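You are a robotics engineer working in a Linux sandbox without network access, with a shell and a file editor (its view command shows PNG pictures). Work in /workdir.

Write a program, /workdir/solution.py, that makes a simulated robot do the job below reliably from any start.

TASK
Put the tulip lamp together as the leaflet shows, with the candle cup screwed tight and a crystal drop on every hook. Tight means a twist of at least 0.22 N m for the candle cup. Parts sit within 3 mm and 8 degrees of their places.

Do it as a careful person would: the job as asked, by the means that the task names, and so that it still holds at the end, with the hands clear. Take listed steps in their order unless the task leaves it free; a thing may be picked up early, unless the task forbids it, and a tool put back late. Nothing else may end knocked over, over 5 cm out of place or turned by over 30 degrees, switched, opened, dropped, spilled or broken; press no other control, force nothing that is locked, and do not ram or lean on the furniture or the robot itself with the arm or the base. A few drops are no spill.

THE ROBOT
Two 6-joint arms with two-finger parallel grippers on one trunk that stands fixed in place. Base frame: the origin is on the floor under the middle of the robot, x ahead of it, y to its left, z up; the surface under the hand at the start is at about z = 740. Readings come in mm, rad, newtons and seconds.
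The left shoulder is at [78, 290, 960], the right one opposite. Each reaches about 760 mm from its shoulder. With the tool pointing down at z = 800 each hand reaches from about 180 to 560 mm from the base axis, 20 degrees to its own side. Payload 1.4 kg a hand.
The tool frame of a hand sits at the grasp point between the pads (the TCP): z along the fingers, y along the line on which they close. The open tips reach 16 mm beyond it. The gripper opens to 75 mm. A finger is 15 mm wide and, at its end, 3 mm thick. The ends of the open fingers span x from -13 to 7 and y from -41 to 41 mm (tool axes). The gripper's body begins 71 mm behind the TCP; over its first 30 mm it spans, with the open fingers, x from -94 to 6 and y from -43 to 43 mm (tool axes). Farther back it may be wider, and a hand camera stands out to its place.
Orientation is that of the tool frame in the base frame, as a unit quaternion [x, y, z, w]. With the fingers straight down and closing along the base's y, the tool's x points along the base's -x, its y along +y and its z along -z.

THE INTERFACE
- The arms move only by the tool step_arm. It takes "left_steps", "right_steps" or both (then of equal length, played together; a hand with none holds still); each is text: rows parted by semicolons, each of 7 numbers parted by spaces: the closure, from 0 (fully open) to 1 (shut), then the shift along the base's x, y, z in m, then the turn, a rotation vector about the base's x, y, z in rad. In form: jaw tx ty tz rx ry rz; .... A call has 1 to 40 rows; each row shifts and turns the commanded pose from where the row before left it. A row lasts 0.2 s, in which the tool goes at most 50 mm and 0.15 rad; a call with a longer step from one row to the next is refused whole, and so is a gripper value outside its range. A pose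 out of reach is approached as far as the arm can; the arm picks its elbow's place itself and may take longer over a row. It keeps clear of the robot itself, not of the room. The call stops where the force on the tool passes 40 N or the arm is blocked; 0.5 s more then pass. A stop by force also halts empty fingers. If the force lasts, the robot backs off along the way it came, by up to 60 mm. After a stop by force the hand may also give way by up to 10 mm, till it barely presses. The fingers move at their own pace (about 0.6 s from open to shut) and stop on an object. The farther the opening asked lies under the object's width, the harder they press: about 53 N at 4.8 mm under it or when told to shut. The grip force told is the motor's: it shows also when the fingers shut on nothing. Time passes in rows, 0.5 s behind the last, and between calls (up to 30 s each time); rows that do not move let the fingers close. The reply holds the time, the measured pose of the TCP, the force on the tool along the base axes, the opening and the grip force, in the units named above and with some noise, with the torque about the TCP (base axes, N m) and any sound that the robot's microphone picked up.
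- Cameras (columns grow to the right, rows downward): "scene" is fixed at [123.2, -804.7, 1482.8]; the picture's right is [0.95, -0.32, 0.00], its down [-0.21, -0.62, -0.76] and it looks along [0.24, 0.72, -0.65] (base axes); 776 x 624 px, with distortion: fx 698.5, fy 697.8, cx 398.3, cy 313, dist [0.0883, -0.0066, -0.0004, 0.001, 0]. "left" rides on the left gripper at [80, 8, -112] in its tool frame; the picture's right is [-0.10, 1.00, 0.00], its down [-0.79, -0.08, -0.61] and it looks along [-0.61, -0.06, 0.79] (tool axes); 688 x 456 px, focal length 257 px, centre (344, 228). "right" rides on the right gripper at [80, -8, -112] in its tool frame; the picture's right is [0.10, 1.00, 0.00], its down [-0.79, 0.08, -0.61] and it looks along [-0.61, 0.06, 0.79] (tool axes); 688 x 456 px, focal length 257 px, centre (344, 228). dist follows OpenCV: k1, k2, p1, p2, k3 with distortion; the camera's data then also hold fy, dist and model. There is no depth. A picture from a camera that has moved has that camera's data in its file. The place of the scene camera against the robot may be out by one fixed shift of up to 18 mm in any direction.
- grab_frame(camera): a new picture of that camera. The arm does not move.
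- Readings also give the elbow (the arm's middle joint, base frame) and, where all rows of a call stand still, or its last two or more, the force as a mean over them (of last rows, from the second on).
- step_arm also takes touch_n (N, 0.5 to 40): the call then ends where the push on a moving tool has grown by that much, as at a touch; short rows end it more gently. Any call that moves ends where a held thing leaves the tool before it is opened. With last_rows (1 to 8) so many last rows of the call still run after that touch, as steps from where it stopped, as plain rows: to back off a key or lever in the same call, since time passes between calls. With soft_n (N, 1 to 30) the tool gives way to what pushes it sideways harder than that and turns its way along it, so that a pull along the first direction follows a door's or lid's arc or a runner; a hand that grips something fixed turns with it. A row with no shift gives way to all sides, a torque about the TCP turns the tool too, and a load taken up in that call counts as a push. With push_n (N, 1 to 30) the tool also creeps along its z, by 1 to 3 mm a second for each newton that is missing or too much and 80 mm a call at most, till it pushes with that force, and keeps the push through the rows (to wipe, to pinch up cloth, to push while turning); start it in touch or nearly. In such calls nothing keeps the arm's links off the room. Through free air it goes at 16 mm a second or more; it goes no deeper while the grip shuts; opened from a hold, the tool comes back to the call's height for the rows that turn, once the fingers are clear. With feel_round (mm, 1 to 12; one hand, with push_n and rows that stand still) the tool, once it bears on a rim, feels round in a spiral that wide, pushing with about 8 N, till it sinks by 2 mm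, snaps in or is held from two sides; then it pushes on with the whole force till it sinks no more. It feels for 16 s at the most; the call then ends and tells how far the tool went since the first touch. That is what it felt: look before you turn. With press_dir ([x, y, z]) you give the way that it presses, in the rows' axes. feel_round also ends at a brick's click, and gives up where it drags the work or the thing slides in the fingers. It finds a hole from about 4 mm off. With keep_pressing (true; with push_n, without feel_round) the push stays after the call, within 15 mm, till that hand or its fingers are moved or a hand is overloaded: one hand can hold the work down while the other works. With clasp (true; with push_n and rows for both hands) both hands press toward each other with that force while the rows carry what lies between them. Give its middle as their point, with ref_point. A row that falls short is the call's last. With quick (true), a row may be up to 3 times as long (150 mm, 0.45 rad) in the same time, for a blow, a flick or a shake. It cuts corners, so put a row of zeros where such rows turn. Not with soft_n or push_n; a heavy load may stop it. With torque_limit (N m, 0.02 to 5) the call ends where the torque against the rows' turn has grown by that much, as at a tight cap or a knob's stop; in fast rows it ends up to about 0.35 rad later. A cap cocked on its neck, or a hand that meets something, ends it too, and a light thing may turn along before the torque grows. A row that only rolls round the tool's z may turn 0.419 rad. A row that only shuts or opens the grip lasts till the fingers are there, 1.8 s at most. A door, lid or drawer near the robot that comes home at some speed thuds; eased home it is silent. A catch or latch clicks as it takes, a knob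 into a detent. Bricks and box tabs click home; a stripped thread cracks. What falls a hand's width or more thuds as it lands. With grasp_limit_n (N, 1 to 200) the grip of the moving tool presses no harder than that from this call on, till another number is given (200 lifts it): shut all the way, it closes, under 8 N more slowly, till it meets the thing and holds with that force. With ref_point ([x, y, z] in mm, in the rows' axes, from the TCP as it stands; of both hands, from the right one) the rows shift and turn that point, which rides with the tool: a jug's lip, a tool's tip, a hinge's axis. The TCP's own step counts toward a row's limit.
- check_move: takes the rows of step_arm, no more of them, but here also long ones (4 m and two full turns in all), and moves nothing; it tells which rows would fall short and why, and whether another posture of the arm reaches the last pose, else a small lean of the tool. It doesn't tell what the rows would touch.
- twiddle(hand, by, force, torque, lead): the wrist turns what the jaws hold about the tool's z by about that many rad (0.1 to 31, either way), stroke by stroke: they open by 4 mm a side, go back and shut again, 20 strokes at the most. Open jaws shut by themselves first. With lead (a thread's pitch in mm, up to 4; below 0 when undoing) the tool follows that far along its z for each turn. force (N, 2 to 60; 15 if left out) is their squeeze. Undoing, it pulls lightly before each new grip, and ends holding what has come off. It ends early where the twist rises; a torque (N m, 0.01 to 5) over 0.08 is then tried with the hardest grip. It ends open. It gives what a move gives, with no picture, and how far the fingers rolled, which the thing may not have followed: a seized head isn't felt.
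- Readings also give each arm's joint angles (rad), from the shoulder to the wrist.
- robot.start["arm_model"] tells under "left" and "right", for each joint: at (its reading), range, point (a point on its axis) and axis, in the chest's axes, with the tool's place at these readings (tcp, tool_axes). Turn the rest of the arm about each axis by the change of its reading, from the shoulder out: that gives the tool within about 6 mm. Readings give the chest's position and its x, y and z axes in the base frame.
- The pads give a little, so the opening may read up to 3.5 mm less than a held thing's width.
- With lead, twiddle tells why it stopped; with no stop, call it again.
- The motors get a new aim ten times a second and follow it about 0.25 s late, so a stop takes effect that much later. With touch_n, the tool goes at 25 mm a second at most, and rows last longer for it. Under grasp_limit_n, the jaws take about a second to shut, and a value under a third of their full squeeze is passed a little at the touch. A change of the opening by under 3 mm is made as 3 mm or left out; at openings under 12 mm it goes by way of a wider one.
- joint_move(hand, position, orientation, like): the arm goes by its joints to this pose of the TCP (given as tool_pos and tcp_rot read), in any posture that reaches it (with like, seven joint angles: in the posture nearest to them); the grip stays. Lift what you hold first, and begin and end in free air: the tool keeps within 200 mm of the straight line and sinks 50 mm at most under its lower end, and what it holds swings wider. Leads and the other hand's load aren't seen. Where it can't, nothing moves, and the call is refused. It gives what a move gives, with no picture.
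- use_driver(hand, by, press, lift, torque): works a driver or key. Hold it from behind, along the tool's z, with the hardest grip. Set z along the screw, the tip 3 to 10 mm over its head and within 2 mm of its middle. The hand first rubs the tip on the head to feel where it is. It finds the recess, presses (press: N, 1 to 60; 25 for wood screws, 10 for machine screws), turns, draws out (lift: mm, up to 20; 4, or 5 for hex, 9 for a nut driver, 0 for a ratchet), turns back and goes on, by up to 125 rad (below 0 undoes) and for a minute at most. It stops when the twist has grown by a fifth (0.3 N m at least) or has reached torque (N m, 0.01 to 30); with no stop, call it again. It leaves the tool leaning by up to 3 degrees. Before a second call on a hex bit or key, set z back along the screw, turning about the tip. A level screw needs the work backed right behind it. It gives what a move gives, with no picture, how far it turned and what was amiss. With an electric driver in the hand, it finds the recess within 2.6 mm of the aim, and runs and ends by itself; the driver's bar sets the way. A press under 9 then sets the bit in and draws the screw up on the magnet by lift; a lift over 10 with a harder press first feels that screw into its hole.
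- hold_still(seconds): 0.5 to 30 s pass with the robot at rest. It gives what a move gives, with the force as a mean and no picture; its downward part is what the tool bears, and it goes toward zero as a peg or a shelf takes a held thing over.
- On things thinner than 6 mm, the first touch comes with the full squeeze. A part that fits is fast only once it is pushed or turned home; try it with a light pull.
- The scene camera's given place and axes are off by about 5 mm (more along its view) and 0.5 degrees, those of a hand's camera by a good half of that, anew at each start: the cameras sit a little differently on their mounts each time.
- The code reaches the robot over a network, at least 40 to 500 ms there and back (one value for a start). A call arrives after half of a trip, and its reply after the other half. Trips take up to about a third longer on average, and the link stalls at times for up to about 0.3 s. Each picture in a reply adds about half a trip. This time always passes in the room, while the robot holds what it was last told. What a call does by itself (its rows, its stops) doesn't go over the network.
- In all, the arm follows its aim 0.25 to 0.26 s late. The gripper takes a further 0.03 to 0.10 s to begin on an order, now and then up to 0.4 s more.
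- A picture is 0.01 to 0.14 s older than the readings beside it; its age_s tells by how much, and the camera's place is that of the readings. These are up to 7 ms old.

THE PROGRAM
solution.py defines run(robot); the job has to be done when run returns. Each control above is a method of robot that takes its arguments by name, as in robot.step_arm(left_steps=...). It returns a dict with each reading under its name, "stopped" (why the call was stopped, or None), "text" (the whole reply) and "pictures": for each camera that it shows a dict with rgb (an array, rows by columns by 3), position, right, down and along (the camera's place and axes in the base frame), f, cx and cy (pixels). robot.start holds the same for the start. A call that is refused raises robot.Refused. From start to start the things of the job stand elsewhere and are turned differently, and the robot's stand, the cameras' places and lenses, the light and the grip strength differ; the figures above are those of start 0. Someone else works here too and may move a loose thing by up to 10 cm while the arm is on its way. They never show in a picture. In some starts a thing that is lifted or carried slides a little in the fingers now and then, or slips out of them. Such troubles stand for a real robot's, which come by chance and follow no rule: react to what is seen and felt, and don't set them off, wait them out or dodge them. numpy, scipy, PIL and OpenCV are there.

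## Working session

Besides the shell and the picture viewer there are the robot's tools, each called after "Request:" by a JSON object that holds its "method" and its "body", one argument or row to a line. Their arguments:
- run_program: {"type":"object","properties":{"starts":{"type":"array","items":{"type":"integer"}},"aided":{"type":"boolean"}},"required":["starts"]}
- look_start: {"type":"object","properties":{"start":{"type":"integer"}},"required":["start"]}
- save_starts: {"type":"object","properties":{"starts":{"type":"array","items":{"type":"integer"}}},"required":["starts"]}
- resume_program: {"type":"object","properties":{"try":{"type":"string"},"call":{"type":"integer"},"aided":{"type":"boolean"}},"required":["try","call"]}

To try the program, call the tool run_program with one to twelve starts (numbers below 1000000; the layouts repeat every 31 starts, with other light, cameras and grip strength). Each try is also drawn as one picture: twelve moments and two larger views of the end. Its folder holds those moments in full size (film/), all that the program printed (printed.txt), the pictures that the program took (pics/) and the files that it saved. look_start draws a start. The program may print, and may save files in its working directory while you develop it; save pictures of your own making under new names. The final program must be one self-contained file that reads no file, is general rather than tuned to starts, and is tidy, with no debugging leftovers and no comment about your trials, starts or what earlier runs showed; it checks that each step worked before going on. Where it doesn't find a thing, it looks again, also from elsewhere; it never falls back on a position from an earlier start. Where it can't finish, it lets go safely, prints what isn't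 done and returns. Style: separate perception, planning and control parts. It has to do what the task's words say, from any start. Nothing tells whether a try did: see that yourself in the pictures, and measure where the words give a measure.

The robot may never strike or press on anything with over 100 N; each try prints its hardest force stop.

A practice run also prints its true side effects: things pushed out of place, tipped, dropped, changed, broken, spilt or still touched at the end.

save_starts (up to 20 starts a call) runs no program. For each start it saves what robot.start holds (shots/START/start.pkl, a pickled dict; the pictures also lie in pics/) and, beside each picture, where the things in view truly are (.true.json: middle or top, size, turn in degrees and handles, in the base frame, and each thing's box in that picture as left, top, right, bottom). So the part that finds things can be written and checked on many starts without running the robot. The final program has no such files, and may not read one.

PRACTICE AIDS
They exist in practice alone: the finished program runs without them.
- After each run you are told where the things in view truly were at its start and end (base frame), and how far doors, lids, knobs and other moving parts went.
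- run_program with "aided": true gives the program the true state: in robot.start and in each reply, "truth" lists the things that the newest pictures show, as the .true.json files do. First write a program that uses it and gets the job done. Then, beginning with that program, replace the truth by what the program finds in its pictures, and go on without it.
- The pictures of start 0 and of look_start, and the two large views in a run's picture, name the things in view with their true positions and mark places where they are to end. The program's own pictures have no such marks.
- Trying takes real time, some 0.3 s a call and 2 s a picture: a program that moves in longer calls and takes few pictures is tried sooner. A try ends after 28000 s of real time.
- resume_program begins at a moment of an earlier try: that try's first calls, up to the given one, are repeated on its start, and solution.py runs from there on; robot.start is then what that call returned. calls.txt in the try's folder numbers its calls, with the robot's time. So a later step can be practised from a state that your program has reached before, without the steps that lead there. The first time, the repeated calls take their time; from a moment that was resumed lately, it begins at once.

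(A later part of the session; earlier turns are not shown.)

```bash
cd /workdir; cat src/00_head.py src/10_geometry.py src/20_shapes.py
```

```text
"""Assemble the tulip lamp with two arms.

Lengths are in mm, angles in rad, poses are 4x4 matrices in the base frame.
"""
from collections import namedtuple
from copy import copy
from functools import lru_cache
from itertools import product

import cv2
import numpy as np
from scipy.spatial import ConvexHull
from scipy.spatial.transform import Rotation

TABLE_Z = 740.0
UP = np.array([0.0, 0.0, 1.0])
DEG = np.pi / 180
HANDS = ("left", "right")


# ======================================================================
# Geometry
# ======================================================================

def skew(v):
    return np.array([[0, -v[2], v[1]], [v[2], 0, -v[0]], [-v[1], v[0], 0.0]])


def cross(a, b):
    return np.array([a[1] * b[2] - a[2] * b[1], a[2] * b[0] - a[0] * b[2], a[0] * b[1] - a[1] * b[0]])


def unit(v):
    v = np.asarray(v, float)
    return v / np.maximum(np.linalg.norm(v, axis=-1, keepdims=True), 1e-12)


def wrap(angle, period=2 * np.pi):
    return (angle + period / 2) % period - period / 2


def heading(v):
    return float(np.arctan2(v[1], v[0]))


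def level(azimuth):
    """The level unit vector with this heading."""
    return np.array([np.cos(azimuth), np.sin(azimuth), 0.0])


def angle_about(axis, a, b):
    """The turn round a unit axis that leads from vector a toward vector b."""
    return np.arctan2(axis @ cross(a, b), a @ b - (a @ axis) * (b @ axis))


def nearest_rotation(matrix):
    return Rotation.from_matrix(np.array(matrix, float)).as_matrix()


def rotation(vector):
    return cv2.Rodrigues(np.asarray(vector, float))[0]


def rotation_vector(R):
    v = np.array([R[2, 1] - R[1, 2], R[0, 2] - R[2, 0], R[1, 0] - R[0, 1]]) / 2
    sine, cosine = np.sqrt(v @ v), (R[0, 0] + R[1, 1] + R[2, 2] - 1) / 2
    if cosine < -0.99:
        return Rotation.from_matrix(R).as_rotvec()
    return v * (np.arctan2(sine, cosine) / sine) if sine > 1e-9 else v


def pose(position=(0, 0, 0), R=None):
    T = np.eye(4)
    T[:3, 3] = position
    if R is not None:
        T[:3, :3] = R
    return T


def upright(x, y, yaw=0.0, z=TABLE_Z):
    return pose((x, y, z), rotation(UP * yaw))


def inverse(T):
    return pose(-T[:3, :3].T @ T[:3, 3], T[:3, :3].T)


def adjoint(T):
    """Carries a twist (shift, turn) from a frame's own axes and origin into those of its parent."""
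    result = np.zeros((6, 6))
    result[:3, :3] = result[3:, 3:] = T[:3, :3]
    result[:3, 3:] = skew(T[:3, 3]) @ T[:3, :3]
    return result


def apply(T, points):
    return np.asarray(points, float) @ T[:3, :3].T + T[:3, 3]


def shifted(T, shift):
    return pose(T[:3, 3] + shift, T[:3, :3])


def turned(T, vector, about):
    """The pose turned by a rotation vector round a point."""
    R = rotation(vector)
    return pose(about + R @ (T[:3, 3] - about), R @ T[:3, :3])


def difference(A, B):
    """The shift and the turn, in base axes, that lead from pose A to pose B."""
    return np.r_[B[:3, 3] - A[:3, 3], rotation_vector(B[:3, :3] @ A[:3, :3].T)]


def blend(A, B, share):
    d = difference(A, B) * share
    return pose(A[:3, 3] + d[:3], rotation(d[3:]) @ A[:3, :3])


def lean(T):
    """The angle between a pose's z and the vertical."""
    return float(np.arccos(np.clip(T[2, 2], -1, 1)))


def tool_axes(azimuth, tilt, roll=0.0):
    """Fingers tilted from straight down toward a heading, then rolled round themselves."""
    return (rotation(UP * azimuth) @ rotation([0, -tilt, 0]) @ np.diag([-1.0, 1, -1])
            @ rotation(UP * roll))


# ======================================================================
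# Shapes: what the parts look like and which room they take
# ======================================================================

PLAIN, RED, BRASS, PALE, BEECH, BLACK = range(6)

# Points on an outline, with its direction there, a vector toward its outer side, the
# materials on both sides and, for a wire, its radius.
Outline = namedtuple("Outline", "point along out inner outer radius")


def outline(point, along, out, inner, outer=PLAIN, radius=0.0):
    n = len(point)
    return Outline(point, np.broadcast_to(along, (n, 3)), np.broadcast_to(out, (n, 3)),
                   np.broadcast_to(inner, n), np.broadcast_to(outer, n), np.broadcast_to(radius, n))


def joined(outlines):
    outlines = list(outlines) or [outline(np.zeros((0, 3)), UP, UP, PLAIN)]
    return Outline(*(np.concatenate(field) for field in zip(*outlines)))


def chosen(lines, which):
    return Outline(*(field[which] for field in lines))


def spread(lengths, spacing):
    """Sample pieces of these lengths: for each sample its piece, and its share of the way."""
    counts = np.maximum(np.round(np.asarray(lengths) / spacing), 1).astype(int)
    piece = np.repeat(np.arange(len(counts)), counts)
    return piece, (np.arange(len(piece)) - (np.cumsum(counts) - counts)[piece] + 0.5) / counts[piece]


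class Lathe:
    """A body of revolution round z.

    The profile runs counter-clockwise in the (r, z) plane. Its rows are (r, z, material of the
    band that begins there, whether that circle shows as a line).
    """

    def __init__(self, rows):
        rows = np.array(rows, float)
        self.r, self.z = rows[:, 0], rows[:, 1]
        self.material, self.crease = rows[:-1, 2].astype(int), rows[:, 3] > 0
        self.dr, self.dz = np.diff(self.r), np.diff(self.z)
        self.length = np.hypot(self.dr, self.dz)
        self.nr, self.nz = self.dz / self.length, -self.dr / self.length

    def outline(self, eye, spacing):
        return joined([self._flanks(eye, spacing), self._circles(eye, spacing)])

    def _flanks(self, eye, spacing):
        """The straight lines where the bands turn away from the eye."""
        with np.errstate(all="ignore"):
            cosine = (self.r[:-1] - self.nz * (eye[2] - self.z[:-1]) / self.nr) / np.hypot(*eye[:2])
        bands = np.flatnonzero((np.abs(cosine) < 1) & (self.nr > 0) & (self.length > spacing / 2))
        piece, share = spread(self.length[bands], spacing)
        k, share = np.tile(bands[piece], 2), np.tile(share, 2)
        angle = heading(eye) + np.repeat([1, -1], len(piece)) * np.arccos(cosine[k])
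        radial = np.c_[np.cos(angle), np.sin(angle), 0 * angle]

        def mix(r, z):
            return radial * r[:, None] + UP * z[:, None]
        return outline(mix(self.r[k] + share * self.dr[k], self.z[k] + share * self.dz[k]),
                       mix(self.dr[k], self.dz[k]), mix(self.nr[k], self.nz[k]), self.material[k])

    def _circles(self, eye, spacing):
        """The arcs between two bands that bound the picture of the body or show as lines."""
        corners = 1 + np.flatnonzero(self.r[1:-1] > 0)
        piece, share = spread(2 * np.pi * self.r[corners], spacing)
        b = corners[piece]
        a = b - 1
        radial = np.c_[np.cos(2 * np.pi * share), np.sin(2 * np.pi * share), 0 * share]

        def mix(r, z):
            return radial * r[:, None] + UP * z[:, None]
        point = mix(self.r[b], self.z[b])
        sight = unit(eye - point)
        normal_a, normal_b = mix(self.nr[a], self.nz[a]), mix(self.nr[b], self.nz[b])
        sees_a, sees_b = (normal_a * sight).sum(1) > 0, (normal_b * sight).sum(1) > 0
        rim = (sees_a != sees_b) & (self.dr[a] * self.dz[b] - self.dz[a] * self.dr[b] > 0)
        line = sees_a & sees_b & self.crease[b]
        out = np.where(rim[:, None], normal_a + normal_b, mix(self.dr[b], self.dz[b]))
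        lines = outline(point, np.cross(UP, radial), out, np.where(sees_a, self.material[a], self.material[b]),
                        np.where(rim, PLAIN, self.material[b]))
        return chosen(lines, rim | line)

    def hides(self, eye, points):
        ray = (points - eye)[:, None, :]
        reach = 1 - 1.5 / np.linalg.norm(ray, axis=2)
        dz = np.where(np.abs(self.dz) < 0.02, 0.02, self.dz)
        slope = self.dr / dz
        r0, r1 = self.r[:-1] + slope * (eye[2] - self.z[:-1]) - 0.1, slope * ray[..., 2]
        a = ray[..., 0] ** 2 + ray[..., 1] ** 2 - r1 ** 2
        b = ray[..., 0] * eye[0] + ray[..., 1] * eye[1] - r0 * r1
        c = eye[0] ** 2 + eye[1] ** 2 - r0 ** 2
        hidden = np.zeros(len(points), bool)
        with np.errstate(all="ignore"):
            root = np.sqrt(b * b - a * c)
            for t in ((-b - root) / a, (-b + root) / a):
                share = (eye[2] + t * ray[..., 2] - self.z[:-1]) / dz
                hidden |= ((t > 0) & (t < reach) & (share >= 0) & (share <= 1)).any(1)
        return hidden

    def distance(self, points):
        """The signed distance of points from the surface."""
        r = np.hypot(points[:, 0], points[:, 1])[:, None] - self.r[:-1]
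        z = points[:, 2:] - self.z[:-1]
        share = np.clip((r * self.dr + z * self.dz) / self.length ** 2, 0, 1)
        gap = np.hypot(r - share * self.dr, z - share * self.dz).min(1)
        with np.errstate(all="ignore"):
            crossings = (((z >= 0) != (z >= self.dz)) & (r < z * self.dr / self.dz)).sum(1)
        return np.where(crossings % 2 == 1, -gap, gap)

    def cloud(self, spacing):
        piece, share = spread(self.length, spacing)
        r = np.r_[self.r[piece] + share * self.dr[piece], self.r.max()]
        z = np.r_[self.z[piece] + share * self.dz[piece], self.z[self.r.argmax()]]
        ring, share = spread(2 * np.pi * r, spacing)
        return np.c_[r[ring] * np.cos(2 * np.pi * share), r[ring] * np.sin(2 * np.pi * share), z[ring]]


class Block:
    """A convex body, given by its corners."""

    def __init__(self, corners, material=PLAIN):
        self.corners, self.material = np.array(corners, float), material
        hull = ConvexHull(self.corners)
        self.planes = np.unique(hull.equations.round(6), axis=0)
        edges = [(np.intersect1d(hull.simplices[i], hull.simplices[j]), hull.equations[[i, j], :3])
                 for i, others in enumerate(hull.neighbors) for j in others
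                 if i < j and hull.equations[i, :3] @ hull.equations[j, :3] < 0.9999]
        self.ends = self.corners[np.array([ends for ends, _ in edges])]
        self.normals = np.array([normals for _, normals in edges])
        self.along = self.ends[:, 1] - self.ends[:, 0]

    def _edge_points(self, spacing):
        k, share = spread(np.linalg.norm(self.along, axis=1), spacing)
        return k, self.ends[k, 0] + share[:, None] * self.along[k]

    def outline(self, eye, spacing):
        k, point = self._edge_points(2 * spacing)
        seen = (np.einsum("nij,nj->ni", self.normals[k], eye - point) > 0).sum(1)
        lines = outline(point, self.along[k], self.normals[k].sum(1), self.material,
                        np.where(seen == 2, self.material, PLAIN))
        return chosen(lines, seen > 0)

    def hides(self, eye, points):
        ray = points - eye
        height, rate = self.planes[:, :3] @ eye + self.planes[:, 3] + 0.2, ray @ self.planes[:, :3].T
        t = -height / np.where(np.abs(rate) < 1e-9, 1e-9, rate)
        enter = np.where(rate < -1e-9, t, 0).max(1)
        leave = np.where(rate >= -1e-9, t, 1).min(1)
        return np.maximum(enter, 0) < np.minimum(leave, 1)

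    def distance(self, points):
        return (points @ self.planes[:, :3].T + self.planes[:, 3]).max(1)

    def cloud(self, spacing):
        return np.r_[self.corners, self._edge_points(spacing)[1]]


def box(low, high, material=PLAIN):
    return Block([(x, y, z) for x in (low[0], high[0]) for y in (low[1], high[1]) for z in (low[2], high[2])],
                 material)


def slab(section, half_width, material):
    """A prism along y with this (x, z) section."""
    return Block([(x, y, z) for x, z in section for y in (-half_width, half_width)], material)


class Wires:
    """Thin bent rods, each given by its corner points."""

    def __init__(self, paths, radius, material):
        self.starts = np.concatenate([np.array(path, float)[:-1] for path in paths])
        self.along = np.concatenate([np.diff(np.array(path, float), axis=0) for path in paths])
        self.length = np.linalg.norm(self.along, axis=1)
        self.radius, self.material = radius, material

    def _points(self, spacing):
        k, share = spread(self.length, spacing)
        return k, self.starts[k] + share[:, None] * self.along[k]

    def outline(self, eye, spacing):
        k, point = self._points(spacing * 0.6)
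        out = np.cross(unit(self.along[k]), unit(point - eye))
        lines = outline(point, self.along[k], out, self.material, radius=self.radius)
        return chosen(lines, np.linalg.norm(out, axis=1) > 0.35)

    def hides(self, eye, points):
        return np.zeros(len(points), bool)

    def distance(self, points):
        offset = points[:, None] - self.starts
        share = np.clip((offset * self.along).sum(2) / self.length ** 2, 0, 1)
        return np.linalg.norm(offset - share[..., None] * self.along, axis=2).min(1) - self.radius

    def cloud(self, spacing):
        return np.r_[self._points(spacing)[1], self.starts + self.along]


class Borders(Wires):
    """Lines along which a material ends, each with the direction that points away from it."""

    def __init__(self, paths, outward, material):
        super().__init__(paths, 0.0, material)
        self.outward = np.repeat(np.array(outward, float), [len(path) - 1 for path in paths], axis=0)

    def outline(self, eye, spacing):
        k, point = self._points(spacing * 0.6)
        return outline(point, self.along[k], self.outward[k], self.material)


class Shape:
    """A rigid thing made of such pieces."""

    def __init__(self, *pieces, spacing=12.0):
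        self.pieces = pieces
        self.cloud = np.concatenate([piece.cloud(spacing) for piece in pieces])
        self.middle = (self.cloud.min(0) + self.cloud.max(0)) / 2
        self.size = np.linalg.norm(self.cloud - self.middle, axis=1).max() + spacing / 3

    def outline(self, eye, spacing):
        return joined(piece.outline(eye, spacing) for piece in self.pieces)

    def hides(self, eye, points):
        ray = points - eye
        share = np.clip(ray @ (self.middle - eye) / (ray * ray).sum(1), 0, 1)
        near = np.linalg.norm(eye + share[:, None] * ray - self.middle, axis=1) < self.size
        hidden = np.zeros(len(points), bool)
        if near.any():
            hidden[near] = np.any([piece.hides(eye, points[near]) for piece in self.pieces], axis=0)
        return hidden

    def distance(self, points, within=60.0):
        """Signed distances from the surface; those over `within` are only lower bounds."""
        gap = np.linalg.norm(points - self.middle, axis=1) - self.size
        near = gap < within
        if near.any():
            gap[near] = np.min([piece.distance(points[near]) for piece in self.pieces], axis=0)
        return gap
```

```bash
cd /workdir; cat src/25_parts.py src/27_robot.py src/30_vision.py
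```

```text
FOOT_PROFILE = [(0, 0, RED, 0), (54, 0, RED, 0), (58.3, 4, BRASS, 0), (56.3, 6.9, RED, 1), (44, 13, RED, 0),
                (30, 18, BRASS, 1), (15, 25, BRASS, 0), (3.9, 27, PLAIN, 0), (3.9, 150.3, PLAIN, 0),
                (2.7, 151.7, PLAIN, 0), (0, 151.7, PLAIN, 0)]
STEM_PROFILE = [(5.4, 0, RED, 0), (13.5, 0, RED, 0), (13.5, 7.3, RED, 0), (10, 14, RED, 0), (16, 28, RED, 0),
                (18.3, 42, RED, 0), (18.9, 52, RED, 0), (17.7, 64.5, RED, 0), (9.7, 87.4, RED, 0),
                (13.3, 94, RED, 0), (14, 99.8, RED, 0), (5.4, 99.8, RED, 1), (5.4, 0, RED, 0)]
DISH_PROFILE = [(4.2, 0, BRASS, 0), (20, 0, BRASS, 0), (47, 9, BRASS, 0), (47.5, 13.2, BRASS, 0), (30, 4, BRASS, 0),
                (16, 3, BRASS, 0), (16, 10.5, BRASS, 1), (4.2, 10.5, BRASS, 1), (4.2, 0, BRASS, 0)]
CUP_PROFILE = [(0, 0, BRASS, 0), (13, 0, BRASS, 0), (13, 18, BRASS, 0), (27.2, 19.2, BRASS, 0),
               (27.5, 36.3, BRASS, 0), (23.5, 35.7, BRASS, 1), (23.5, 23, BRASS, 0), (13.5, 23, BRASS, 0),
               (13.6, 40.4, BRASS, 1), (10.3, 39.9, BRASS, 1), (10.3, 23, BRASS, 0), (0, 23, BRASS, 0)]
CANDLE_PROFILE = [(0, 0, PALE, 0), (10, 0, PALE, 0), (10, 72, PALE, 0), (2.5, 80, PALE, 0), (0, 80, PALE, 0)]
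SHADE_PROFILE = [(20, 0, RED, 0), (22, 0, RED, 0), (22, 18, RED, 0), (32.2, 30.4, RED, 0), (38.7, 45, RED, 0),
                 (39, 60, RED, 0), (35.6, 80, RED, 0), (33, 97.5, RED, 0), (36, 110, RED, 0), (42.5, 119, BRASS, 1),
                 (44.2, 120.7, BRASS, 0), (42.5, 122, BRASS, 0), (40.5, 121, RED, 1), (31, 97.5, RED, 0),
                 (37, 55, RED, 0), (20, 18, RED, 0), (20, 0, RED, 0)]
DROP_PROFILE = [(0, 0, PALE, 0), (7.4, 12, PALE, 0), (7.4, 43.8, PALE, 0), (2.6, 51.7, PALE, 0),
                (5.3, 55.1, PALE, 0), (2, 59.5, PALE, 0), (0, 60, PALE, 0)]
HOOK = np.array([(49.5, 7.8), (58.8, 3.9), (70.5, 12.0)])      # root, valley and tip, as (r, z) of the dish
EYE_HEIGHT, EYE_RADIUS = 67.1, 6.5


def hook_paths(hook):
    return [[level(k * 60 * DEG) * r + UP * z for r, z in hook] for k in range(6)]


def eye_path(height, radius):
    return [[(0, radius * np.sin(a), height + radius * np.cos(a)) for a in np.arange(9) * 45 * DEG]]


SHAPES = {
    "foot": Shape(Lathe(FOOT_PROFILE)),
    "stem": Shape(Lathe(STEM_PROFILE)),
    "dish": Shape(Lathe(DISH_PROFILE), Wires(hook_paths(HOOK), 1.2, BRASS)),
    "cup": Shape(Lathe(CUP_PROFILE)),
    "candle": Shape(Lathe(CANDLE_PROFILE)),
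    "shade": Shape(Lathe(SHADE_PROFILE)),
    "drop": Shape(Lathe(DROP_PROFILE), Wires(eye_path(EYE_HEIGHT, EYE_RADIUS), 1.0, BRASS)),
    "rack": Shape(box((-65, -105, 0), (65, 105, 28), BEECH)),
    "block": Shape(box((-30, -30, 0), (30, 30, 25), BEECH)),
    "leaflet": Shape(slab([(-96, 4), (-93, 2), (45, 265), (48, 263)], 210, PALE),
                     slab([(-80, 0), (96, 0), (48, 240)], 150, PLAIN), spacing=25.0),
}
RACK_HOLES = [(x, y, 5.0) for x in (-35, 35) for y in (-70, 0, 70)]


# ======================================================================
# The robot's model
# ======================================================================

JOINTS = [0, 1, 3, 4, 5, 6]                                    # the readings that belong to real joints
MID_POSTURE = np.array([0.0, 0.3, 1.55, 0.0, np.pi / 2, 0.0])
FULL_OPENING = 75.0
CAMERA_PLACE = np.array([80.0, 0.0, -112.0])
FINGER_SECTIONS = [(16, -6, 3), (-8, -28, 7), (-34, -52, 17), (-56, -94, 34), (-70, -94, 34)]   # z, least x, thickness
LINK_MASSES = (1.4, 1.0, 0.6, 0.8)


def rod(length, radius):
    """A capped cylinder along z."""
    return Shape(Lathe([(0, -radius, PLAIN, 0), (0.7 * radius, -0.8 * radius, PLAIN, 0), (radius, 0, PLAIN, 0),
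                        (radius, length, PLAIN, 0), (0.7 * radius, length + 0.8 * radius, PLAIN, 0),
                        (0, length + radius, PLAIN, 0)]), spacing=25.0)


def between(start, end):
    """A pose at `start` whose z points to `end`."""
    z = unit(end - start)
    x = unit(cross((0.31, 0.95, 0.02), z))
    return pose(start, np.array([x, cross(z, x), z]).T)


@lru_cache(maxsize=None)
def finger_shape(opening, margin=0):
    return Shape(*(Block([(x, side * (opening / 2 + y), z + margin * (z > 0))
                          for z, back, thick in ends for x in (back - margin, 6 + margin)
                          for y in (-margin, thick + margin)])
                   for side in (1, -1) for ends in zip(FINGER_SECTIONS, FINGER_SECTIONS[1:])))


def finger_borders(opening):
    """The edges of the fingers that their own camera sees."""
    paths, outward = [], []
    for side in (1, -1):
        pad = side * opening / 2
        paths += [[(7.6, pad + side * y, z) for y, z in ((2.4, 10.9), (6.8, -14), (19.3, -43.9))],
                  [(-22.7, pad, -8), (-43.2, pad, -40)]]
        outward += [(0, side, 0), (0, -side, 0)]
    return Shape(Borders(paths, outward, BLACK))


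PALM = Shape(box((-94, -48, -101), (8, 48, -70)), box((-76, -33, -200), (-10, 33, -101)))
STALK = Shape(box((-10, -14, -126), (80, 14, -110)), box((66, -23, -134), (100, 23, -100)))
TRUNK = [Shape(box((-150, -430, 805), (170, 430, 850)), spacing=25.0),
         Shape(box((-110, -90, 850), (20, 90, 1600)), spacing=40.0),
         Shape(box((10, 250, 850), (110, 350, 990)), spacing=25.0),
         Shape(box((10, -350, 850), (110, -250, 990)), spacing=25.0)]


class Kinematics:
    """One arm as its readings describe it: a swivel, three parallel hinges, a yaw and a roll."""

    def __init__(self, model, chest):
        self.range = np.array(model["range"])[JOINTS]
        self.rest = np.array(model["at"])[JOINTS]
        self.points = np.array(model["point"])[JOINTS] + chest
        self.axes = unit(np.array(model["axis"])[JOINTS])
        self.tool = pose(np.array(model["tcp"]) + chest, nearest_rotation(np.transpose(model["tool_axes"])))
        self.start_tool = self.tool
        self.tool, self.points, self.axes = self.chain(MID_POSTURE)
        self.rest = MID_POSTURE
        self.wrist = self.points[5] + self.axes[5] * ((self.points[4] - self.points[5]) @ self.axes[5])
        self.links = [rod(np.linalg.norm(self.points[k + 1] - self.points[k]), 43) for k in (1, 2, 3)]

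    def chain(self, q):
        """The tool's pose, and a point on each joint's axis with its direction."""
        R, t = np.eye(3), np.zeros(3)
        points, axes = np.empty((6, 3)), np.empty((6, 3))
        for k, (point, axis) in enumerate(zip(self.points, self.axes)):
            points[k], axes[k] = R @ point + t, R @ axis
            R = R @ rotation(axis * (q[k] - self.rest[k]))
            t = points[k] - R @ point
        return pose(t, R) @ self.tool, points, axes

    def forward(self, q):
        return self.chain(q)[0]

    def jacobian(self, q):
        T, points, axes = self.chain(q)
        return np.r_[np.cross(axes, T[:3, 3] - points).T, axes.T]

    def joints(self, T):
        """The posture that reaches a pose, whatever the joints' ranges, or None."""
        P, A = self.points, self.axes
        motion = T @ inverse(self.tool)
        wrist = apply(motion, self.wrist)
        swivel = angle_about(A[0], self.wrist - P[0], wrist - P[0])
        back = rotation(-swivel * A[0])
        R, wrist = back @ motion[:3, :3], P[0] + back @ (wrist - P[0])
        yaw = np.arcsin(np.clip((A[1] @ R @ A[5]) * (A[1] @ cross(A[4], A[5])), -1, 1))
        pitch = angle_about(A[1], A[5], R @ A[5])
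        pitched = rotation(pitch * A[1])
        roll = angle_about(A[5], A[4], (pitched @ rotation(yaw * A[4])).T @ R @ A[4])
        span = wrist - pitched @ (self.wrist - P[3]) - P[1]
        upper, fore = P[2] - P[1], P[3] - P[2]
        cosine = (span @ span - upper @ upper - fore @ fore) / (2 * np.sqrt((upper @ upper) * (fore @ fore)))
        if abs(cosine) > 0.995:
            return None
        elbow = np.arccos(cosine) - angle_about(A[1], upper, fore)
        shoulder = angle_about(A[1], upper + rotation(elbow * A[1]) @ fore, span)
        return self.rest + [swivel, shoulder, elbow, wrap(pitch - shoulder - elbow), yaw, roll]

    def slack(self, q):
        """How far a posture is from the nearest limit, a stretched elbow or a wrist that lines up."""
        if q is None:
            return -1.0
        bend = angle_about(self.axes[1], self.points[2] - self.points[1], self.points[3] - self.points[2])
        return min((q - self.range[:, 0]).min(), (self.range[:, 1] - q).min(),
                   (bend + q[2] - self.rest[2] - 0.15) / 2, 1.4 - abs(q[4] - np.pi / 2))

    def posture(self, angles, position, quaternion, elbow):
        """The joint angles that agree best with all of an arm's readings."""
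        q = np.array(angles)[JOINTS]
        T, points, axes = self.chain(q)
        elbow_rows = np.cross(axes, points[2] - points).T * [1, 1, 0, 0, 0, 0]
        rows = np.r_[np.eye(6), self.jacobian(q), elbow_rows]
        errors = np.r_[np.zeros(6), difference(T, pose(position, Rotation.from_quat(quaternion).as_matrix())),
                       elbow - points[2]]
        noise = np.repeat([1e-3, 1e-3, 0.07, 7e-4, 0.1], 3)
        return q + np.linalg.lstsq(rows / noise[:, None], errors / noise, rcond=None)[0]

    def weight_torques(self, q):
        """What the arm's own weight puts on each joint, in N m."""
        T, points, axes = self.chain(q)
        centres = np.r_[(points[1:3] + points[2:4]) / 2, apply(T, [(-43, 0, -190), (-43, 0, -100)])]
        carried = np.arange(6)[:, None] <= [1, 2, 3, 5]
        arms = np.cross(centres - points[:, None], -UP)
        return 9.81e-3 * (np.einsum("jkc,jc->jk", arms, axes) * carried) @ LINK_MASSES

    def link_solids(self, q):
        """The upper arm, forearm and wrist, each as a shape with its pose."""
        _, points, axes = self.chain(q)
        ends = [points[2], points[3], points[4] + 12 * axes[4]]
        return [(link, between(start, end)) for link, start, end in zip(self.links, points[1:4], ends)]
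# ======================================================================
# Perception: fitting shapes to the edges in pictures
# ======================================================================

class Unknowns:
    """Some numbers to be estimated, scaled so that each is a priori within about 1 of zero."""

    def __init__(self, count):
        self.value = np.zeros(count)


class Belief:
    """A joint Gaussian over the unknowns that outlast a picture."""

    def __init__(self):
        self.unknowns, self.covariance = [], np.zeros((0, 0))


class Frame:
    """An uncertain pose: a mean, relative to a parent, moved by a twist that is linear in unknowns."""

    def __init__(self, mean, spread=(0,) * 6, parent=None, axes=None):
        self.seat(mean, spread, parent, axes)

    def seat(self, mean, spread, parent=None, axes=None):
        """Begin anew from this mean. The spread is of shifts and turns in `axes`, else in its own."""
        self.mean, self.parent = mean, parent
        self.basis = np.diag(np.asarray(spread, float))[:, np.flatnonzero(spread)]
        if axes is not None:
            self.basis = adjoint(inverse(mean) @ axes) @ self.basis
        self.unknowns = Unknowns(self.basis.shape[1])

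    def local(self):
        twist = self.basis @ self.unknowns.value
        return self.mean @ pose(twist[:3], rotation(twist[3:]))

    def world(self):
        return self.local() if self.parent is None else self.parent.world() @ self.local()

    def all_unknowns(self):
        return [self.unknowns] + (self.parent.all_unknowns() if self.parent else [])

    def jacobian(self, columns, count):
        """How the unknowns move the frame, as twists about the origin of the base."""
        J = np.zeros((6, count)) if self.parent is None else self.parent.jacobian(columns, count)
        T = self.world()
        R = T[:3, :3] @ self.local()[:3, :3].T @ self.mean[:3, :3]
        J[:, columns[self.unknowns]] += adjoint(pose(T[:3, 3], R)) @ self.basis
        return J


class Body:
    """A shape at a frame. One that isn't `fitted` only hides others."""

    def __init__(self, name, shape, frame, fitted=True):
        self.name, self.shape, self.frame, self.fitted = name, shape, frame, fitted


def ramp(x, low, high):
    return np.clip((x - low) / (high - low), 0, 1)


def camera_pose(picture):
    axes = np.transpose([picture["right"], picture["down"], picture["along"]])
    return pose(picture["position"], nearest_rotation(axes))


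class View:
    """A picture from an ideal pinhole camera, with a map of each material in it."""

    def __init__(self, picture, frame=None):
        rgb = picture["rgb"]
        self.f, self.centre = picture["f"], np.array([picture["cx"], picture["cy"]])
        if picture.get("dist") is not None:
            given = np.array([[self.f, 0, picture["cx"]], [0, picture.get("fy", self.f), picture["cy"]], [0, 0, 1]])
            ideal = np.array([[self.f, 0, picture["cx"]], [0, self.f, picture["cy"]], [0, 0, 1]])
            rgb = cv2.undistort(rgb, given, np.asarray(picture["dist"], float), None, ideal)
        self.frame = frame or Frame(camera_pose(picture))
        self.rgb = cv2.GaussianBlur(rgb.astype(np.float32), (0, 0), 0.6)
        self.corner = np.array(rgb.shape[1::-1]) - 1
        self.maps = self._materials()
        self.screens = []

    def _materials(self):
        smooth = cv2.GaussianBlur(self.rgb, (0, 0), 0.5) + 4
        light = smooth.mean(2)
        u, v = np.log(smooth[..., 0] / smooth[..., 1]), np.log(smooth[..., 1] / smooth[..., 2])
        table = (u > 0.24) & (u < 0.6) & (np.abs(v - 1.1 * u) < 0.15) & (light > 20)
        table_light = np.median(light[table]) if table.sum() > 2000 else 60.0
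        maps = np.zeros((6,) + light.shape, np.float32)
        maps[RED] = ramp(u - v, 0.15, 0.6)
        maps[BRASS] = ramp(v - 1.15 * u, 0.08, 0.4)
        maps[PALE] = ramp(u + v, 0.62, 0.3) * ramp(light / table_light, 0.6, 1.0)
        maps[BEECH] = ramp(light / table_light, 0.7, 1.7) * ramp(u + v, 0.4, 0.55) * ramp(np.abs(v - 1.3 * u), 0.3, 0.15)
        maps[BLACK] = ramp(u + v, 0.5, 0.25) * ramp(light / table_light, 1.6, 1.1)
        return maps

    def project(self, points):
        local = apply(inverse(self.frame.world()), points)
        depth = np.maximum(local[..., 2], 1e-3)
        return self.centre + self.f * local[..., :2] / depth[..., None] - 0.5, local[..., 2]

    def ray(self, pixel):
        T = self.frame.world()
        return T[:3, 3], T[:3, :3] @ np.r_[(pixel + 0.5 - self.centre) / self.f, 1]

    def on_level(self, pixel, z):
        eye, ray = self.ray(pixel)
        return eye + ray * (z - eye[2]) / min(ray[2], -1e-3)

    def visible_outline(self, body, others, spacing=3.0):
        """The part of a body's outline that shows, in its own frame, with pixels and normals."""
        T, eye = body.frame.world(), self.frame.world()[:3, 3]
        local_eye = apply(inverse(T), eye)
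        scale = max(np.linalg.norm(local_eye - body.shape.middle), 80) / self.f
        lines = body.shape.outline(local_eye, spacing * scale)
        pixel, depth = self.project(apply(T, lines.point))
        lines = chosen(lines, (depth > 20) & (pixel > 3).all(1) & (pixel < self.corner - 3).all(1))
        world = apply(T, lines.point)
        pixel, depth = self.project(world)
        tangent = unit(self.project(apply(T, lines.point + 0.01 * unit(lines.along)))[0] - pixel)
        normal = np.c_[tangent[:, 1], -tangent[:, 0]]
        outward = self.project(apply(T, lines.point + 0.01 * unit(lines.out)))[0] - pixel
        normal *= np.where((normal * outward).sum(1) < 0, -1, 1)[:, None]
        shows = ~body.shape.hides(local_eye, lines.point)
        for other in others + self.screens:
            if other is not body and shows.any():
                back = inverse(other.frame.world())
                shows[shows] = ~other.shape.hides(apply(back, eye), apply(back, world[shows]))
        return chosen(lines, shows), pixel[shows], normal[shows], (lines.radius * self.f / depth)[shows]

    def find_edges(self, lines, pixel, normal, half_width, reach):
        """Along each normal, the offset of the edge that best suits the materials, and its strength."""
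        pad = 2 * int(np.ceil(half_width.max())) + 6
        steps = np.arange(-2 * reach - pad, 2 * reach + pad + 1) / 2
        track = pixel[:, None] + steps[:, None] * normal[:, None]
        sideways = np.c_[-normal[:, 1], normal[:, 0]][:, None]
        colour = np.mean([sample(self.rgb, track + k * sideways) for k in (-1, 0, 1)], axis=0)
        maps = np.array([sample(m, track) for m in self.maps])
        rows = np.arange(len(pixel))
        inner, outer = maps[lines.inner, rows], maps[lines.outer, rows]
        slope = np.zeros_like(colour)
        slope[:, 1:-1] = colour[:, 2:] - colour[:, :-2]
        light = cv2.blur(colour.mean(2), (13, 1)) + 20

        def at(values, offset):
            index = np.arange(pad, len(steps) - pad) + np.reshape(offset, (-1, 1))
            return values[rows[:, None], index]
        wire = (half_width > 0)[:, None]
        w = np.maximum(np.round(2 * half_width), 2).astype(int)
        step = np.linalg.norm(at(slope, 0), axis=2)
        ridge = np.sqrt(np.maximum(-(at(slope, -w) * at(slope, w)).sum(2), 0))
        response = np.where(wire, ridge, step)
        change = np.maximum(at(inner, -4) - at(inner, 4), at(outer, 4) - at(outer, -4))
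        blind = ((lines.inner == lines.outer) | (lines.inner == PLAIN))[:, None]
        suits = np.where(wire, at(inner, 0) - (at(inner, -w - 4) + at(inner, w + 4)) / 3, np.where(blind, 0.4, change))
        score = np.sqrt(np.minimum(response / at(light, 0), 0.5)) * (0.12 + np.maximum(suits, 0))
        offsets = steps[pad:-pad]
        peaks = np.zeros(response.shape, bool)
        peaks[:, 1:-1] = (response[:, 1:-1] >= response[:, :-2]) & (response[:, 1:-1] > response[:, 2:])
        best = np.clip(np.argmax(peaks * score * np.exp(-0.7 * (offsets / reach) ** 2), 1), 1, len(offsets) - 2)
        a, b, c = (response[rows, best + k] for k in (-1, 0, 1))
        fine = np.clip(0.25 * (a - c) / np.minimum(a - 2 * b + c, -1e-6), -0.25, 0.25)
        return offsets[best] + fine, peaks[rows, best] * ramp(score[rows, best], 0.07, 0.25)


def sample(image, pixels):
    return cv2.remap(image, pixels.astype(np.float32), None, cv2.INTER_LINEAR, borderMode=cv2.BORDER_REPLICATE)


Match = namedtuple("Match", "view body point normal target strength")


class Fit:
    """Moves cameras and bodies, within their priors, till the outlines lie on the pictures' edges."""

    PIXEL_NOISE = 1.0

    def __init__(self, views, bodies, belief=None):
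        self.views, self.bodies = views, bodies
        self.belief = belief or Belief()
        frames = [item.frame for view in views for item in [view] + view.screens] + [body.frame for body in bodies]
        self.columns, self.count = {}, 0
        for unknowns in self.belief.unknowns + [u for frame in frames for u in frame.all_unknowns()]:
            if unknowns not in self.columns:
                self.columns[unknowns] = slice(self.count, self.count + len(unknowns.value))
                self.count += len(unknowns.value)
        known = len(self.belief.covariance)
        self.initial = self.values()
        self.prior_mean = np.r_[self.initial[:known], np.zeros(self.count - known)]
        self.prior = np.eye(self.count)
        self.prior[:known, :known] = np.linalg.inv(self.belief.covariance)
        self.matches, self.information = [], self.prior

    def values(self):
        return np.concatenate([unknowns.value for unknowns in self.columns])

    def assign(self, values):
        for unknowns, columns in self.columns.items():
            unknowns.value = values[columns].copy()

    def undo(self):
        self.assign(self.initial)

    def commit(self, lasting):
        """Leave what was learnt about these unknowns in the belief."""
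        kept = [unknowns for unknowns in self.columns if unknowns in lasting]
        index = np.concatenate([np.arange(self.count)[self.columns[unknowns]] for unknowns in kept])
        self.belief.unknowns, self.belief.covariance = kept, np.linalg.inv(self.information)[np.ix_(index, index)]

    def run(self, reaches=(8, 5, 3, 2)):
        for reach in reaches:
            self.match(reach)
            for scale in (0.5, 0.3, 0.2):
                self.step(max(scale * reach, 0.5))
        return self

    def match(self, reach):
        self.matches = []
        for view in self.views:
            for body in self.bodies:
                if body.fitted:
                    lines, pixel, normal, half_width = view.visible_outline(body, self.bodies)
                    if len(pixel) >= 4:
                        offset, strength = view.find_edges(lines, pixel, normal, half_width, reach)
                        self.matches.append(Match(view, body, lines.point, normal,
                                                  pixel + offset[:, None] * normal, strength))

    @staticmethod
    def residuals(match):
        world = apply(match.body.frame.world(), match.point)
        pixel, depth = match.view.project(world)
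        return ((pixel - match.target) * match.normal).sum(1), world, pixel, depth

    def step(self, scale):
        H, g = self.prior.copy(), self.prior @ (self.values() - self.prior_mean)
        frames = {item.frame for match in self.matches for item in (match.view, match.body)}
        jacobians = {frame: frame.jacobian(self.columns, self.count) for frame in frames}
        for match in self.matches:
            view = match.view
            error, world, pixel, depth = self.residuals(match)
            weight = match.strength / (1 + (error / scale / 2) ** 2) ** 2 / self.PIXEL_NOISE ** 2
            inward = -((pixel + 0.5 - view.centre) * match.normal).sum(1)
            pull = (np.c_[view.f * match.normal, inward] / depth[:, None]) @ view.frame.world()[:3, :3].T
            rows = np.c_[pull, np.cross(world, pull)]
            J = jacobians[match.body.frame] - jacobians[view.frame]
            used = np.flatnonzero(np.abs(J).any(0))
            J = J[:, used]
            H[np.ix_(used, used)] += J.T @ (rows.T * weight @ rows) @ J
            g[used] += J.T @ (rows.T @ (weight * error))
        self.assign(self.values() - np.linalg.solve(H, g))
        self.information = H

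    def support(self, body, view=None):
        """How many of a body's outline points lie on an edge, and what share of those in sight."""
        found = total = 0
        for match in self.matches:
            if match.body is body and view in (None, match.view):
                found += (match.strength * (np.abs(self.residuals(match)[0]) < 1.2)).sum()
                total += len(match.strength)
        return found, found / max(total, 1)
```

```bash
cd /workdir; cat src/33_calibration.py src/35_search.py src/60_control.py
```

```text
# ======================================================================
# Perception: where an arm truly is
# ======================================================================

class Calibration:
    """How an arm's stand, joints and camera differ from what the readings say."""

    SAG = np.array([0, 0.001, 0.001, 0.012, 0.012, 0])          # rad per N m
    SAG_SPREAD = np.array([0, 0.001, 0.001, 0.005, 0.005, 0])
    OFFSET_SPREAD = 0.03

    def __init__(self, kinematics, first_picture):
        self.kinematics = kinematics
        self.stand = Frame(np.eye(4), (6, 6, 6, 0.01, 0.01, 0.01), axes=pose(kinematics.points[0]))
        self.unknowns = Unknowns(10)
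        self.mount = Frame(inverse(kinematics.start_tool) @ camera_pose(first_picture),
                           (2.5, 2.5, 2.5, 0.006, 0.006, 0.006))

    def lasting(self):
        return [self.unknowns, self.stand.unknowns, self.mount.unknowns]

    def joint_model(self, q):
        """The true joint angles at a reading, as a mean and their change with the unknowns."""
        torques = self.kinematics.weight_torques(q)
        return q + self.SAG * torques, np.c_[self.OFFSET_SPREAD * np.eye(6), np.diag(self.SAG_SPREAD * torques)[:, 1:5]]

    def true_joints(self, q):
        mean, basis = self.joint_model(q)
        return mean + basis @ self.unknowns.value

    def true_tool(self, q):
        return self.stand.world() @ self.kinematics.forward(self.true_joints(q))

    def reading_for(self, T):
        """The joint readings at which the tool truly has this pose, or None."""
        true = q = self.kinematics.joints(inverse(self.stand.world()) @ T)
        if true is not None:
            for _ in range(2):
                q = q + true - self.true_joints(q)
        return q

    def camera_frame(self, tool):
        frame = copy(self.mount)
        frame.parent = tool
        return frame


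class ToolFrame:
    """The tool's pose at one reading, as it depends on the calibration."""

    def __init__(self, calibration, q):
        self.calibration = calibration
        self.mean, self.basis = calibration.joint_model(q)
        self._key = self._chain = None

    def chain(self):
        key = self.calibration.unknowns.value.tobytes()
        if key != self._key:
            self._key = key
            self._chain = self.calibration.kinematics.chain(self.mean + self.basis @ self.calibration.unknowns.value)
        return self._chain

    def world(self):
        return self.calibration.stand.world() @ self.chain()[0]

    def all_unknowns(self):
        return [self.calibration.unknowns, self.calibration.stand.unknowns]

    def jacobian(self, columns, count):
        _, points, axes = self.chain()
        J = self.calibration.stand.jacobian(columns, count)
        J[:, columns[self.calibration.unknowns]] += np.c_[np.cross(points, axes), axes].T @ self.basis
        return J


class Hand:
    """What is known of one arm now: its readings, its true pose and what it holds."""

    PLAY = np.array([0.6, 0.6, 0.6, 0.0025, 0.0025, 0.0025])    # what the calibration leaves open

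    def __init__(self, name, start):
        self.name = name
        self.side = 1 if name == "left" else -1
        self.kinematics = Kinematics(start["arm_model"][name], np.array(start["chest position"]))
        self.calibration = Calibration(self.kinematics, start["pictures"][name])
        self.frame = Frame(np.eye(4))
        self.held = None
        self.q = self.opening = None
        self.read(start)

    def read(self, reply):
        angles, position, quaternion, elbow, self.opening = (
            reply[f"{self.name}_{key}"] for key in ("joint angles", "tool_pos", "tcp_rot", "elbow", "opening"))
        q = self.kinematics.posture(angles, position, quaternion, elbow)
        kept = 0.0 if self.q is None else np.exp(-np.abs(q - self.q).max() / 0.5)
        play = np.eye(4) if self.q is None else blend(np.eye(4), self.frame.parent.local(), kept)
        self.q = q
        self.frame.parent = Frame(play, self.PLAY, ToolFrame(self.calibration, q))

    def tool(self):
        return self.frame.world()

    def tool_at(self, q):
        return self.calibration.true_tool(q) @ self.frame.parent.local()

    def posture_for(self, T):
        return self.calibration.reading_for(T @ inverse(self.frame.parent.local()))

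    def base(self):
        return self.kinematics.points[0]

    def screens(self, opening=None):
        """The parts of the hand that may hide things from a camera."""
        fingers = finger_shape(round(self.opening if opening is None else opening), 3)
        return [Body(self.name, shape, self.frame.parent, fitted=False) for shape in (fingers, PALM)]

    def link_screens(self):
        solids = self.kinematics.link_solids(self.calibration.true_joints(self.q)) + [(STALK, self.tool())]
        return [Body(self.name, shape, Frame(T), fitted=False) for shape, T in solids]


# ======================================================================
# Perception: searching the table for a kind of thing
# ======================================================================

# The main material, how far inside and outside of the silhouette to test it, the turn after
# which the thing looks the same, and the step in which turns are tried.
Looks = namedtuple("Looks", "material depth period step")
LOOKS = {
    "foot": Looks(RED, 9.0, 0, 0),
    "shade": Looks(RED, 7.0, 0, 0),
    "dish": Looks(BRASS, 7.0, 0, 0),
    "rack": Looks(BEECH, 11.0, 180 * DEG, 10 * DEG),
    "leaflet": Looks(PALE, 18.0, 360 * DEG, 7.5 * DEG),
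    "stem": Looks(RED, 5.0, 0, 0),
    "cup": Looks(BRASS, 5.0, 0, 0),
    "block": Looks(BEECH, 7.0, 90 * DEG, 15 * DEG),
    "candle": Looks(PALE, 4.5, 0, 0),
}
ELEVATION_STEP = 8 * DEG


@lru_cache(maxsize=None)
def silhouette_taps(kind, elevation, bearing):
    """Pairs of points just inside and outside the silhouette, for an eye toward +x."""
    shape, looks = SHAPES[kind], LOOKS[kind]
    eye = shape.middle + (350 + shape.size) * (np.cos(elevation) * level(bearing) + np.sin(elevation) * UP)
    lines = shape.outline(eye, shape.size / 10)
    lines = chosen(lines, (lines.inner != PLAIN) & (lines.radius == 0))
    across = unit(np.cross(lines.along, lines.point - eye))
    inner, outer = (np.r_[lines.point - side * across, lines.point + side * across] for side in (looks.depth, -looks.depth))
    good = shape.hides(eye, 3 * inner - 2 * eye) & ~shape.hides(eye, 3 * outer - 2 * eye)
    good = np.flatnonzero(good)[::max(good.sum() // 40, 1)]
    return tuple((points[good] @ rotation(UP * bearing)).astype(np.float32) for points in (inner, outer))


class Grid:
    """Places on the table at which things are looked for."""

    def __init__(self, low, high, spacing=6.0):
        self.spacing = spacing
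        x, y = np.meshgrid(*(np.arange(a, b, spacing) for a, b in zip(low, high)), indexing="ij")
        self.shape = x.shape
        self.points = np.c_[x.ravel(), y.ravel(), np.full(x.size, TABLE_Z)]

    def widened(self, scores, radius):
        """The best score within a radius of each place."""
        size = 2 * int(radius / self.spacing) + 1
        disc = cv2.getStructuringElement(cv2.MORPH_ELLIPSE, (size, size))
        return cv2.dilate(scores.reshape(self.shape), disc).ravel()

    def distances(self, point):
        return np.hypot(*(self.points[:, :2] - point[:2]).T)


def material_at(view, material, places, toward, taps):
    """The mean of a material's map at these taps, for a thing at each place that faces `toward`."""
    camera = inverse(view.frame.world())
    axes = np.stack([toward, np.cross(UP, toward), np.broadcast_to(UP, toward.shape)], axis=1) @ camera[:3, :3].T
    local = apply(camera, places).astype(np.float32)[:, None] + taps @ axes.astype(np.float32)
    pixels = view.f * local[..., :2] / np.maximum(local[..., 2:], 1) + (view.centre - 0.5).astype(np.float32)
    return cv2.remap(view.maps[material], pixels, None, cv2.INTER_LINEAR, borderMode=cv2.BORDER_CONSTANT)


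def score_places(view, kind, grid):
    """How well a thing standing at each place would explain the picture, and its best turn there."""
    looks = LOOKS[kind]
    sight = view.frame.world()[:3, 3] - grid.points - SHAPES[kind].middle * UP
    toward = unit(sight * (1, 1, 0))
    bins = np.round(np.arcsin(unit(sight)[:, 2]) / ELEVATION_STEP).astype(int)
    pixel, depth = view.project(grid.points + SHAPES[kind].middle * UP)
    border = SHAPES[kind].size * view.f / np.maximum(depth, 1)[:, None] / 2
    bins[(depth < 90) | (pixel < -border).any(1) | (pixel > view.corner + border).any(1)] = 0
    scores, yaws = np.zeros(len(sight), np.float32), np.zeros(len(sight))
    bearings = np.arange(0, looks.period - 1e-6, looks.step) if looks.period else [0.0]
    for elevation, bearing in product(np.unique(bins[bins > 0]), bearings):
        if kind == "leaflet" and np.cos(bearing) > 0.2:
            continue
        inner, outer = silhouette_taps(kind, elevation * ELEVATION_STEP, bearing)
        k = np.flatnonzero(bins == elevation)
        k = k[material_at(view, looks.material, grid.points[k], toward[k], inner[::5]).mean(1) > 0.25]
        if len(k):
            inside, outside = (material_at(view, looks.material, grid.points[k], toward[k], taps) for taps in (inner, outer))
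            score = (inside - outside).mean(1)
            better = score > scores[k]
            scores[k[better]] = score[better]
            yaws[k[better]] = np.arctan2(toward[k[better], 1], toward[k[better], 0]) - bearing
    return scores, yaws


def footprint_gaps(grid, kind, others):
    """For each place, how far a thing there would be from the other things."""
    radius = {"rack": 65.0, "leaflet": 60.0, "block": 30.0}.get(kind) or SHAPES[kind].pieces[0].r.max()
    gaps = np.full(len(grid.points), np.inf)
    for body in others:
        local = apply(inverse(body.frame.world()), grid.points + 5 * UP)
        gaps = np.minimum(gaps, body.shape.distance(local, within=radius) - radius)
    return gaps


Sighting = namedtuple("Sighting", "view pose score")


def find_on_table(views, kind, grid, others, doubt):
    """The sightings of a thing that agree best, in views whose cameras may be off by `doubt` mm."""
    free = footprint_gaps(grid, kind, others) > -8
    maps = [score_places(view, kind, grid) for view in views]
    votes = sum(grid.widened(np.maximum(scores * free - 0.2, 0) ** 2, doubt) for scores, _ in maps)
    near = grid.distances(grid.points[np.argmax(votes)]) <= doubt + grid.spacing
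    sightings = []
    for view, (scores, yaws) in zip(views, maps):
        k = np.argmax(scores * near * free)
        if scores[k] > 0.3 and near[k]:
            sightings.append(Sighting(view, upright(*grid.points[k, :2], yaws[k]), float(scores[k])))
    return sorted(sightings, key=lambda sighting: -sighting.score)


def hook_turn(views, dish):
    """The turn about its own axis that lays the dish's hooks on brass."""
    turns = np.arange(-30, 30, 2) * DEG
    wire = HOOK[1] + np.linspace(0, 0.9, 6)[:, None] * (HOOK[2] - HOOK[1])
    angles = (turns[:, None] + np.arange(6) * 60 * DEG)[..., None]
    points = np.stack(np.broadcast_arrays(np.cos(angles) * wire[:, 0], np.sin(angles) * wire[:, 0], wire[:, 1]), axis=-1)
    scores = np.zeros(len(turns))
    for view in views:
        brass = view.maps[BRASS]
        thin = cv2.GaussianBlur(brass - cv2.morphologyEx(brass, cv2.MORPH_OPEN, np.ones((9, 9))), (0, 0), 1.2)
        pixels = view.project(apply(dish.frame.world(), points.reshape(len(turns), -1, 3)))[0]
        scores += sample(thin, pixels).mean(1)
    return turns[np.argmax(scores)]


# ======================================================================
# Control: moving joints that are soft and stick
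# ======================================================================

class Trouble(Exception):
    """A step didn't work out."""


class Drive:
    """Commands one arm, leading each joint by what its friction swallows."""

    SLACK = np.array([0.0072, 0.008, 0.007, 0.012, 0.0135, 0.0105])     # rad, at no load
    SLACK_PER_TORQUE = np.array([0, 0.0016, 0.0015, 0.008, 0.004, 0])   # rad per N m
    DROOP_PER_TORQUE = np.array([0, 0.00045, 0.00055, 0.002, 0.002, 0])

    def __init__(self, hand):
        self.hand = hand
        self.command = hand.q.copy()
        self.closure = 1 - hand.opening / FULL_OPENING
        self.sense = np.zeros(6)        # the side of its slack on which each joint is driven
        self.bias = np.zeros(6)
        self.extra_slack = np.zeros(6)

    def lead(self, q):
        torques = self.hand.kinematics.weight_torques(q)
        slack = self.SLACK + self.SLACK_PER_TORQUE * np.abs(torques) + self.extra_slack
        return self.bias + self.sense * slack - self.DROOP_PER_TORQUE * torques

    def rows(self, postures, origin):
        """The rows that take the arm through these postures, as (closure, shift, turn)."""
        forward = self.hand.kinematics.forward
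        rows, before = [], forward(self.command)
        for q in postures:
            change = np.where(np.abs(q - origin) > 0.0003, q - origin, 0)
            self.sense = np.where(change == 0, self.sense, np.sign(change))
            origin = origin + change
            self.command = q + self.lead(q)
            step = difference(before, forward(self.command))
            pieces = int(max(np.linalg.norm(step[:3]) / 49, np.linalg.norm(step[3:]) / 0.148)) + 1
            rows += [np.r_[self.closure, step[:3] / 1000, step[3:]] / np.r_[1, [pieces] * 6]] * pieces
            before = forward(self.command)
        return rows

    def still(self, count):
        return [np.r_[self.closure, np.zeros(6)]] * count

    def learn(self, goal, sense_before, start):
        """Take the miss of a free move into the friction's model."""
        miss = np.clip(goal - self.hand.q, -0.02, 0.02)
        reversal = (self.sense * sense_before < 0) & (np.abs(goal - start).max() < 0.1)
        self.bias = np.clip(self.bias + np.where(reversal, 0.5, 1) * miss, -0.08, 0.08)
        self.extra_slack = np.clip(self.extra_slack + reversal * 0.5 * miss * self.sense, -0.006, 0.012)


class Motion:
    """Plays paths on the robot and keeps the hands' readings fresh."""

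    def __init__(self, robot, hands):
        self.robot, self.hands = robot, hands
        self.drives = {hand: Drive(hand) for hand in hands}
        self.reply = robot.start

    def _take(self, reply):
        self.reply = reply
        for hand in self.hands:
            hand.read(reply)
        return reply

    def _send(self, hand, rows, **options):
        for first in range(0, len(rows), 40):
            text = "; ".join(" ".join(f"{x:.7f}" for x in row) for row in rows[first:first + 40])
            reply = self._take(self.robot.step_arm(**{f"{hand.name}_steps": text}, **options))
            if reply["stopped"]:
                self.forget_command(hand)
                return reply["stopped"]
        return None

    def forget_command(self, hand):
        """After a call that ended where it chose to, take the command to be where the arm is."""
        drive = self.drives[hand]
        drive.command, drive.sense, drive.bias = hand.q.copy(), np.zeros(6), np.zeros(6)

    def follow(self, hand, path, speed=150.0, free=True, rest=2, **options):
        """Go through postures at about this speed in mm/s. Returns why the call stopped, or None."""
        drive, start = self.drives[hand], hand.q
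        sense = drive.sense
        rows = drive.rows(timed(hand.kinematics, [start] + list(path), speed), start) + drive.still(rest)
        stopped = self._send(hand, rows, **options)
        if free and not stopped:
            drive.learn(path[-1], sense, start)
        return stopped

    def miss(self, hand, q):
        """How far the tool is from where a posture has it, a turn counting as on a lever of 100 mm."""
        d = difference(hand.kinematics.forward(hand.q), hand.kinematics.forward(q))
        return max(np.linalg.norm(d[:3]), 100 * np.linalg.norm(d[3:]))

    def settle(self, hand, q, tolerance, tries=4):
        for _ in range(tries):
            if self.miss(hand, q) < tolerance or self.follow(hand, [q], 60.0, rest=1):
                break
        return self.miss(hand, q) < tolerance

    def jaws(self, hand, opening, force=None):
        drive = self.drives[hand]
        drive.closure = float(np.clip(1 - opening / FULL_OPENING, 0, 1))
        options = {} if force is None else {"grasp_limit_n": force}
        self._send(hand, drive.still(2), **options)

    def wait(self, seconds):
        return self._take(self.robot.hold_still(seconds=seconds))


def timed(kinematics, path, speed, row_time=0.2):
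    """Postures a row apart along a path, easing in and out."""
    path = np.array(path)
    poses = [kinematics.forward(q) for q in path]
    steps = np.array([difference(a, b) for a, b in zip(poses, poses[1:])])
    lengths = np.max([np.linalg.norm(steps[:, :3], axis=1), 220 * np.linalg.norm(steps[:, 3:], axis=1),
                      220 * np.abs(np.diff(path, axis=0)).max(1)], axis=0) + 1e-6
    way = np.r_[0, np.cumsum(lengths)]
    count = int(way[-1] / (speed * row_time)) + 1
    ease = [0.3, 0.7] if count > 2 else []
    pace = np.array(ease + [1.0] * (count - len(ease)) + ease[::-1])
    stops = np.cumsum(pace) / pace.sum() * way[-1]
    return np.transpose([np.interp(stops, way, joint) for joint in path.T])
```

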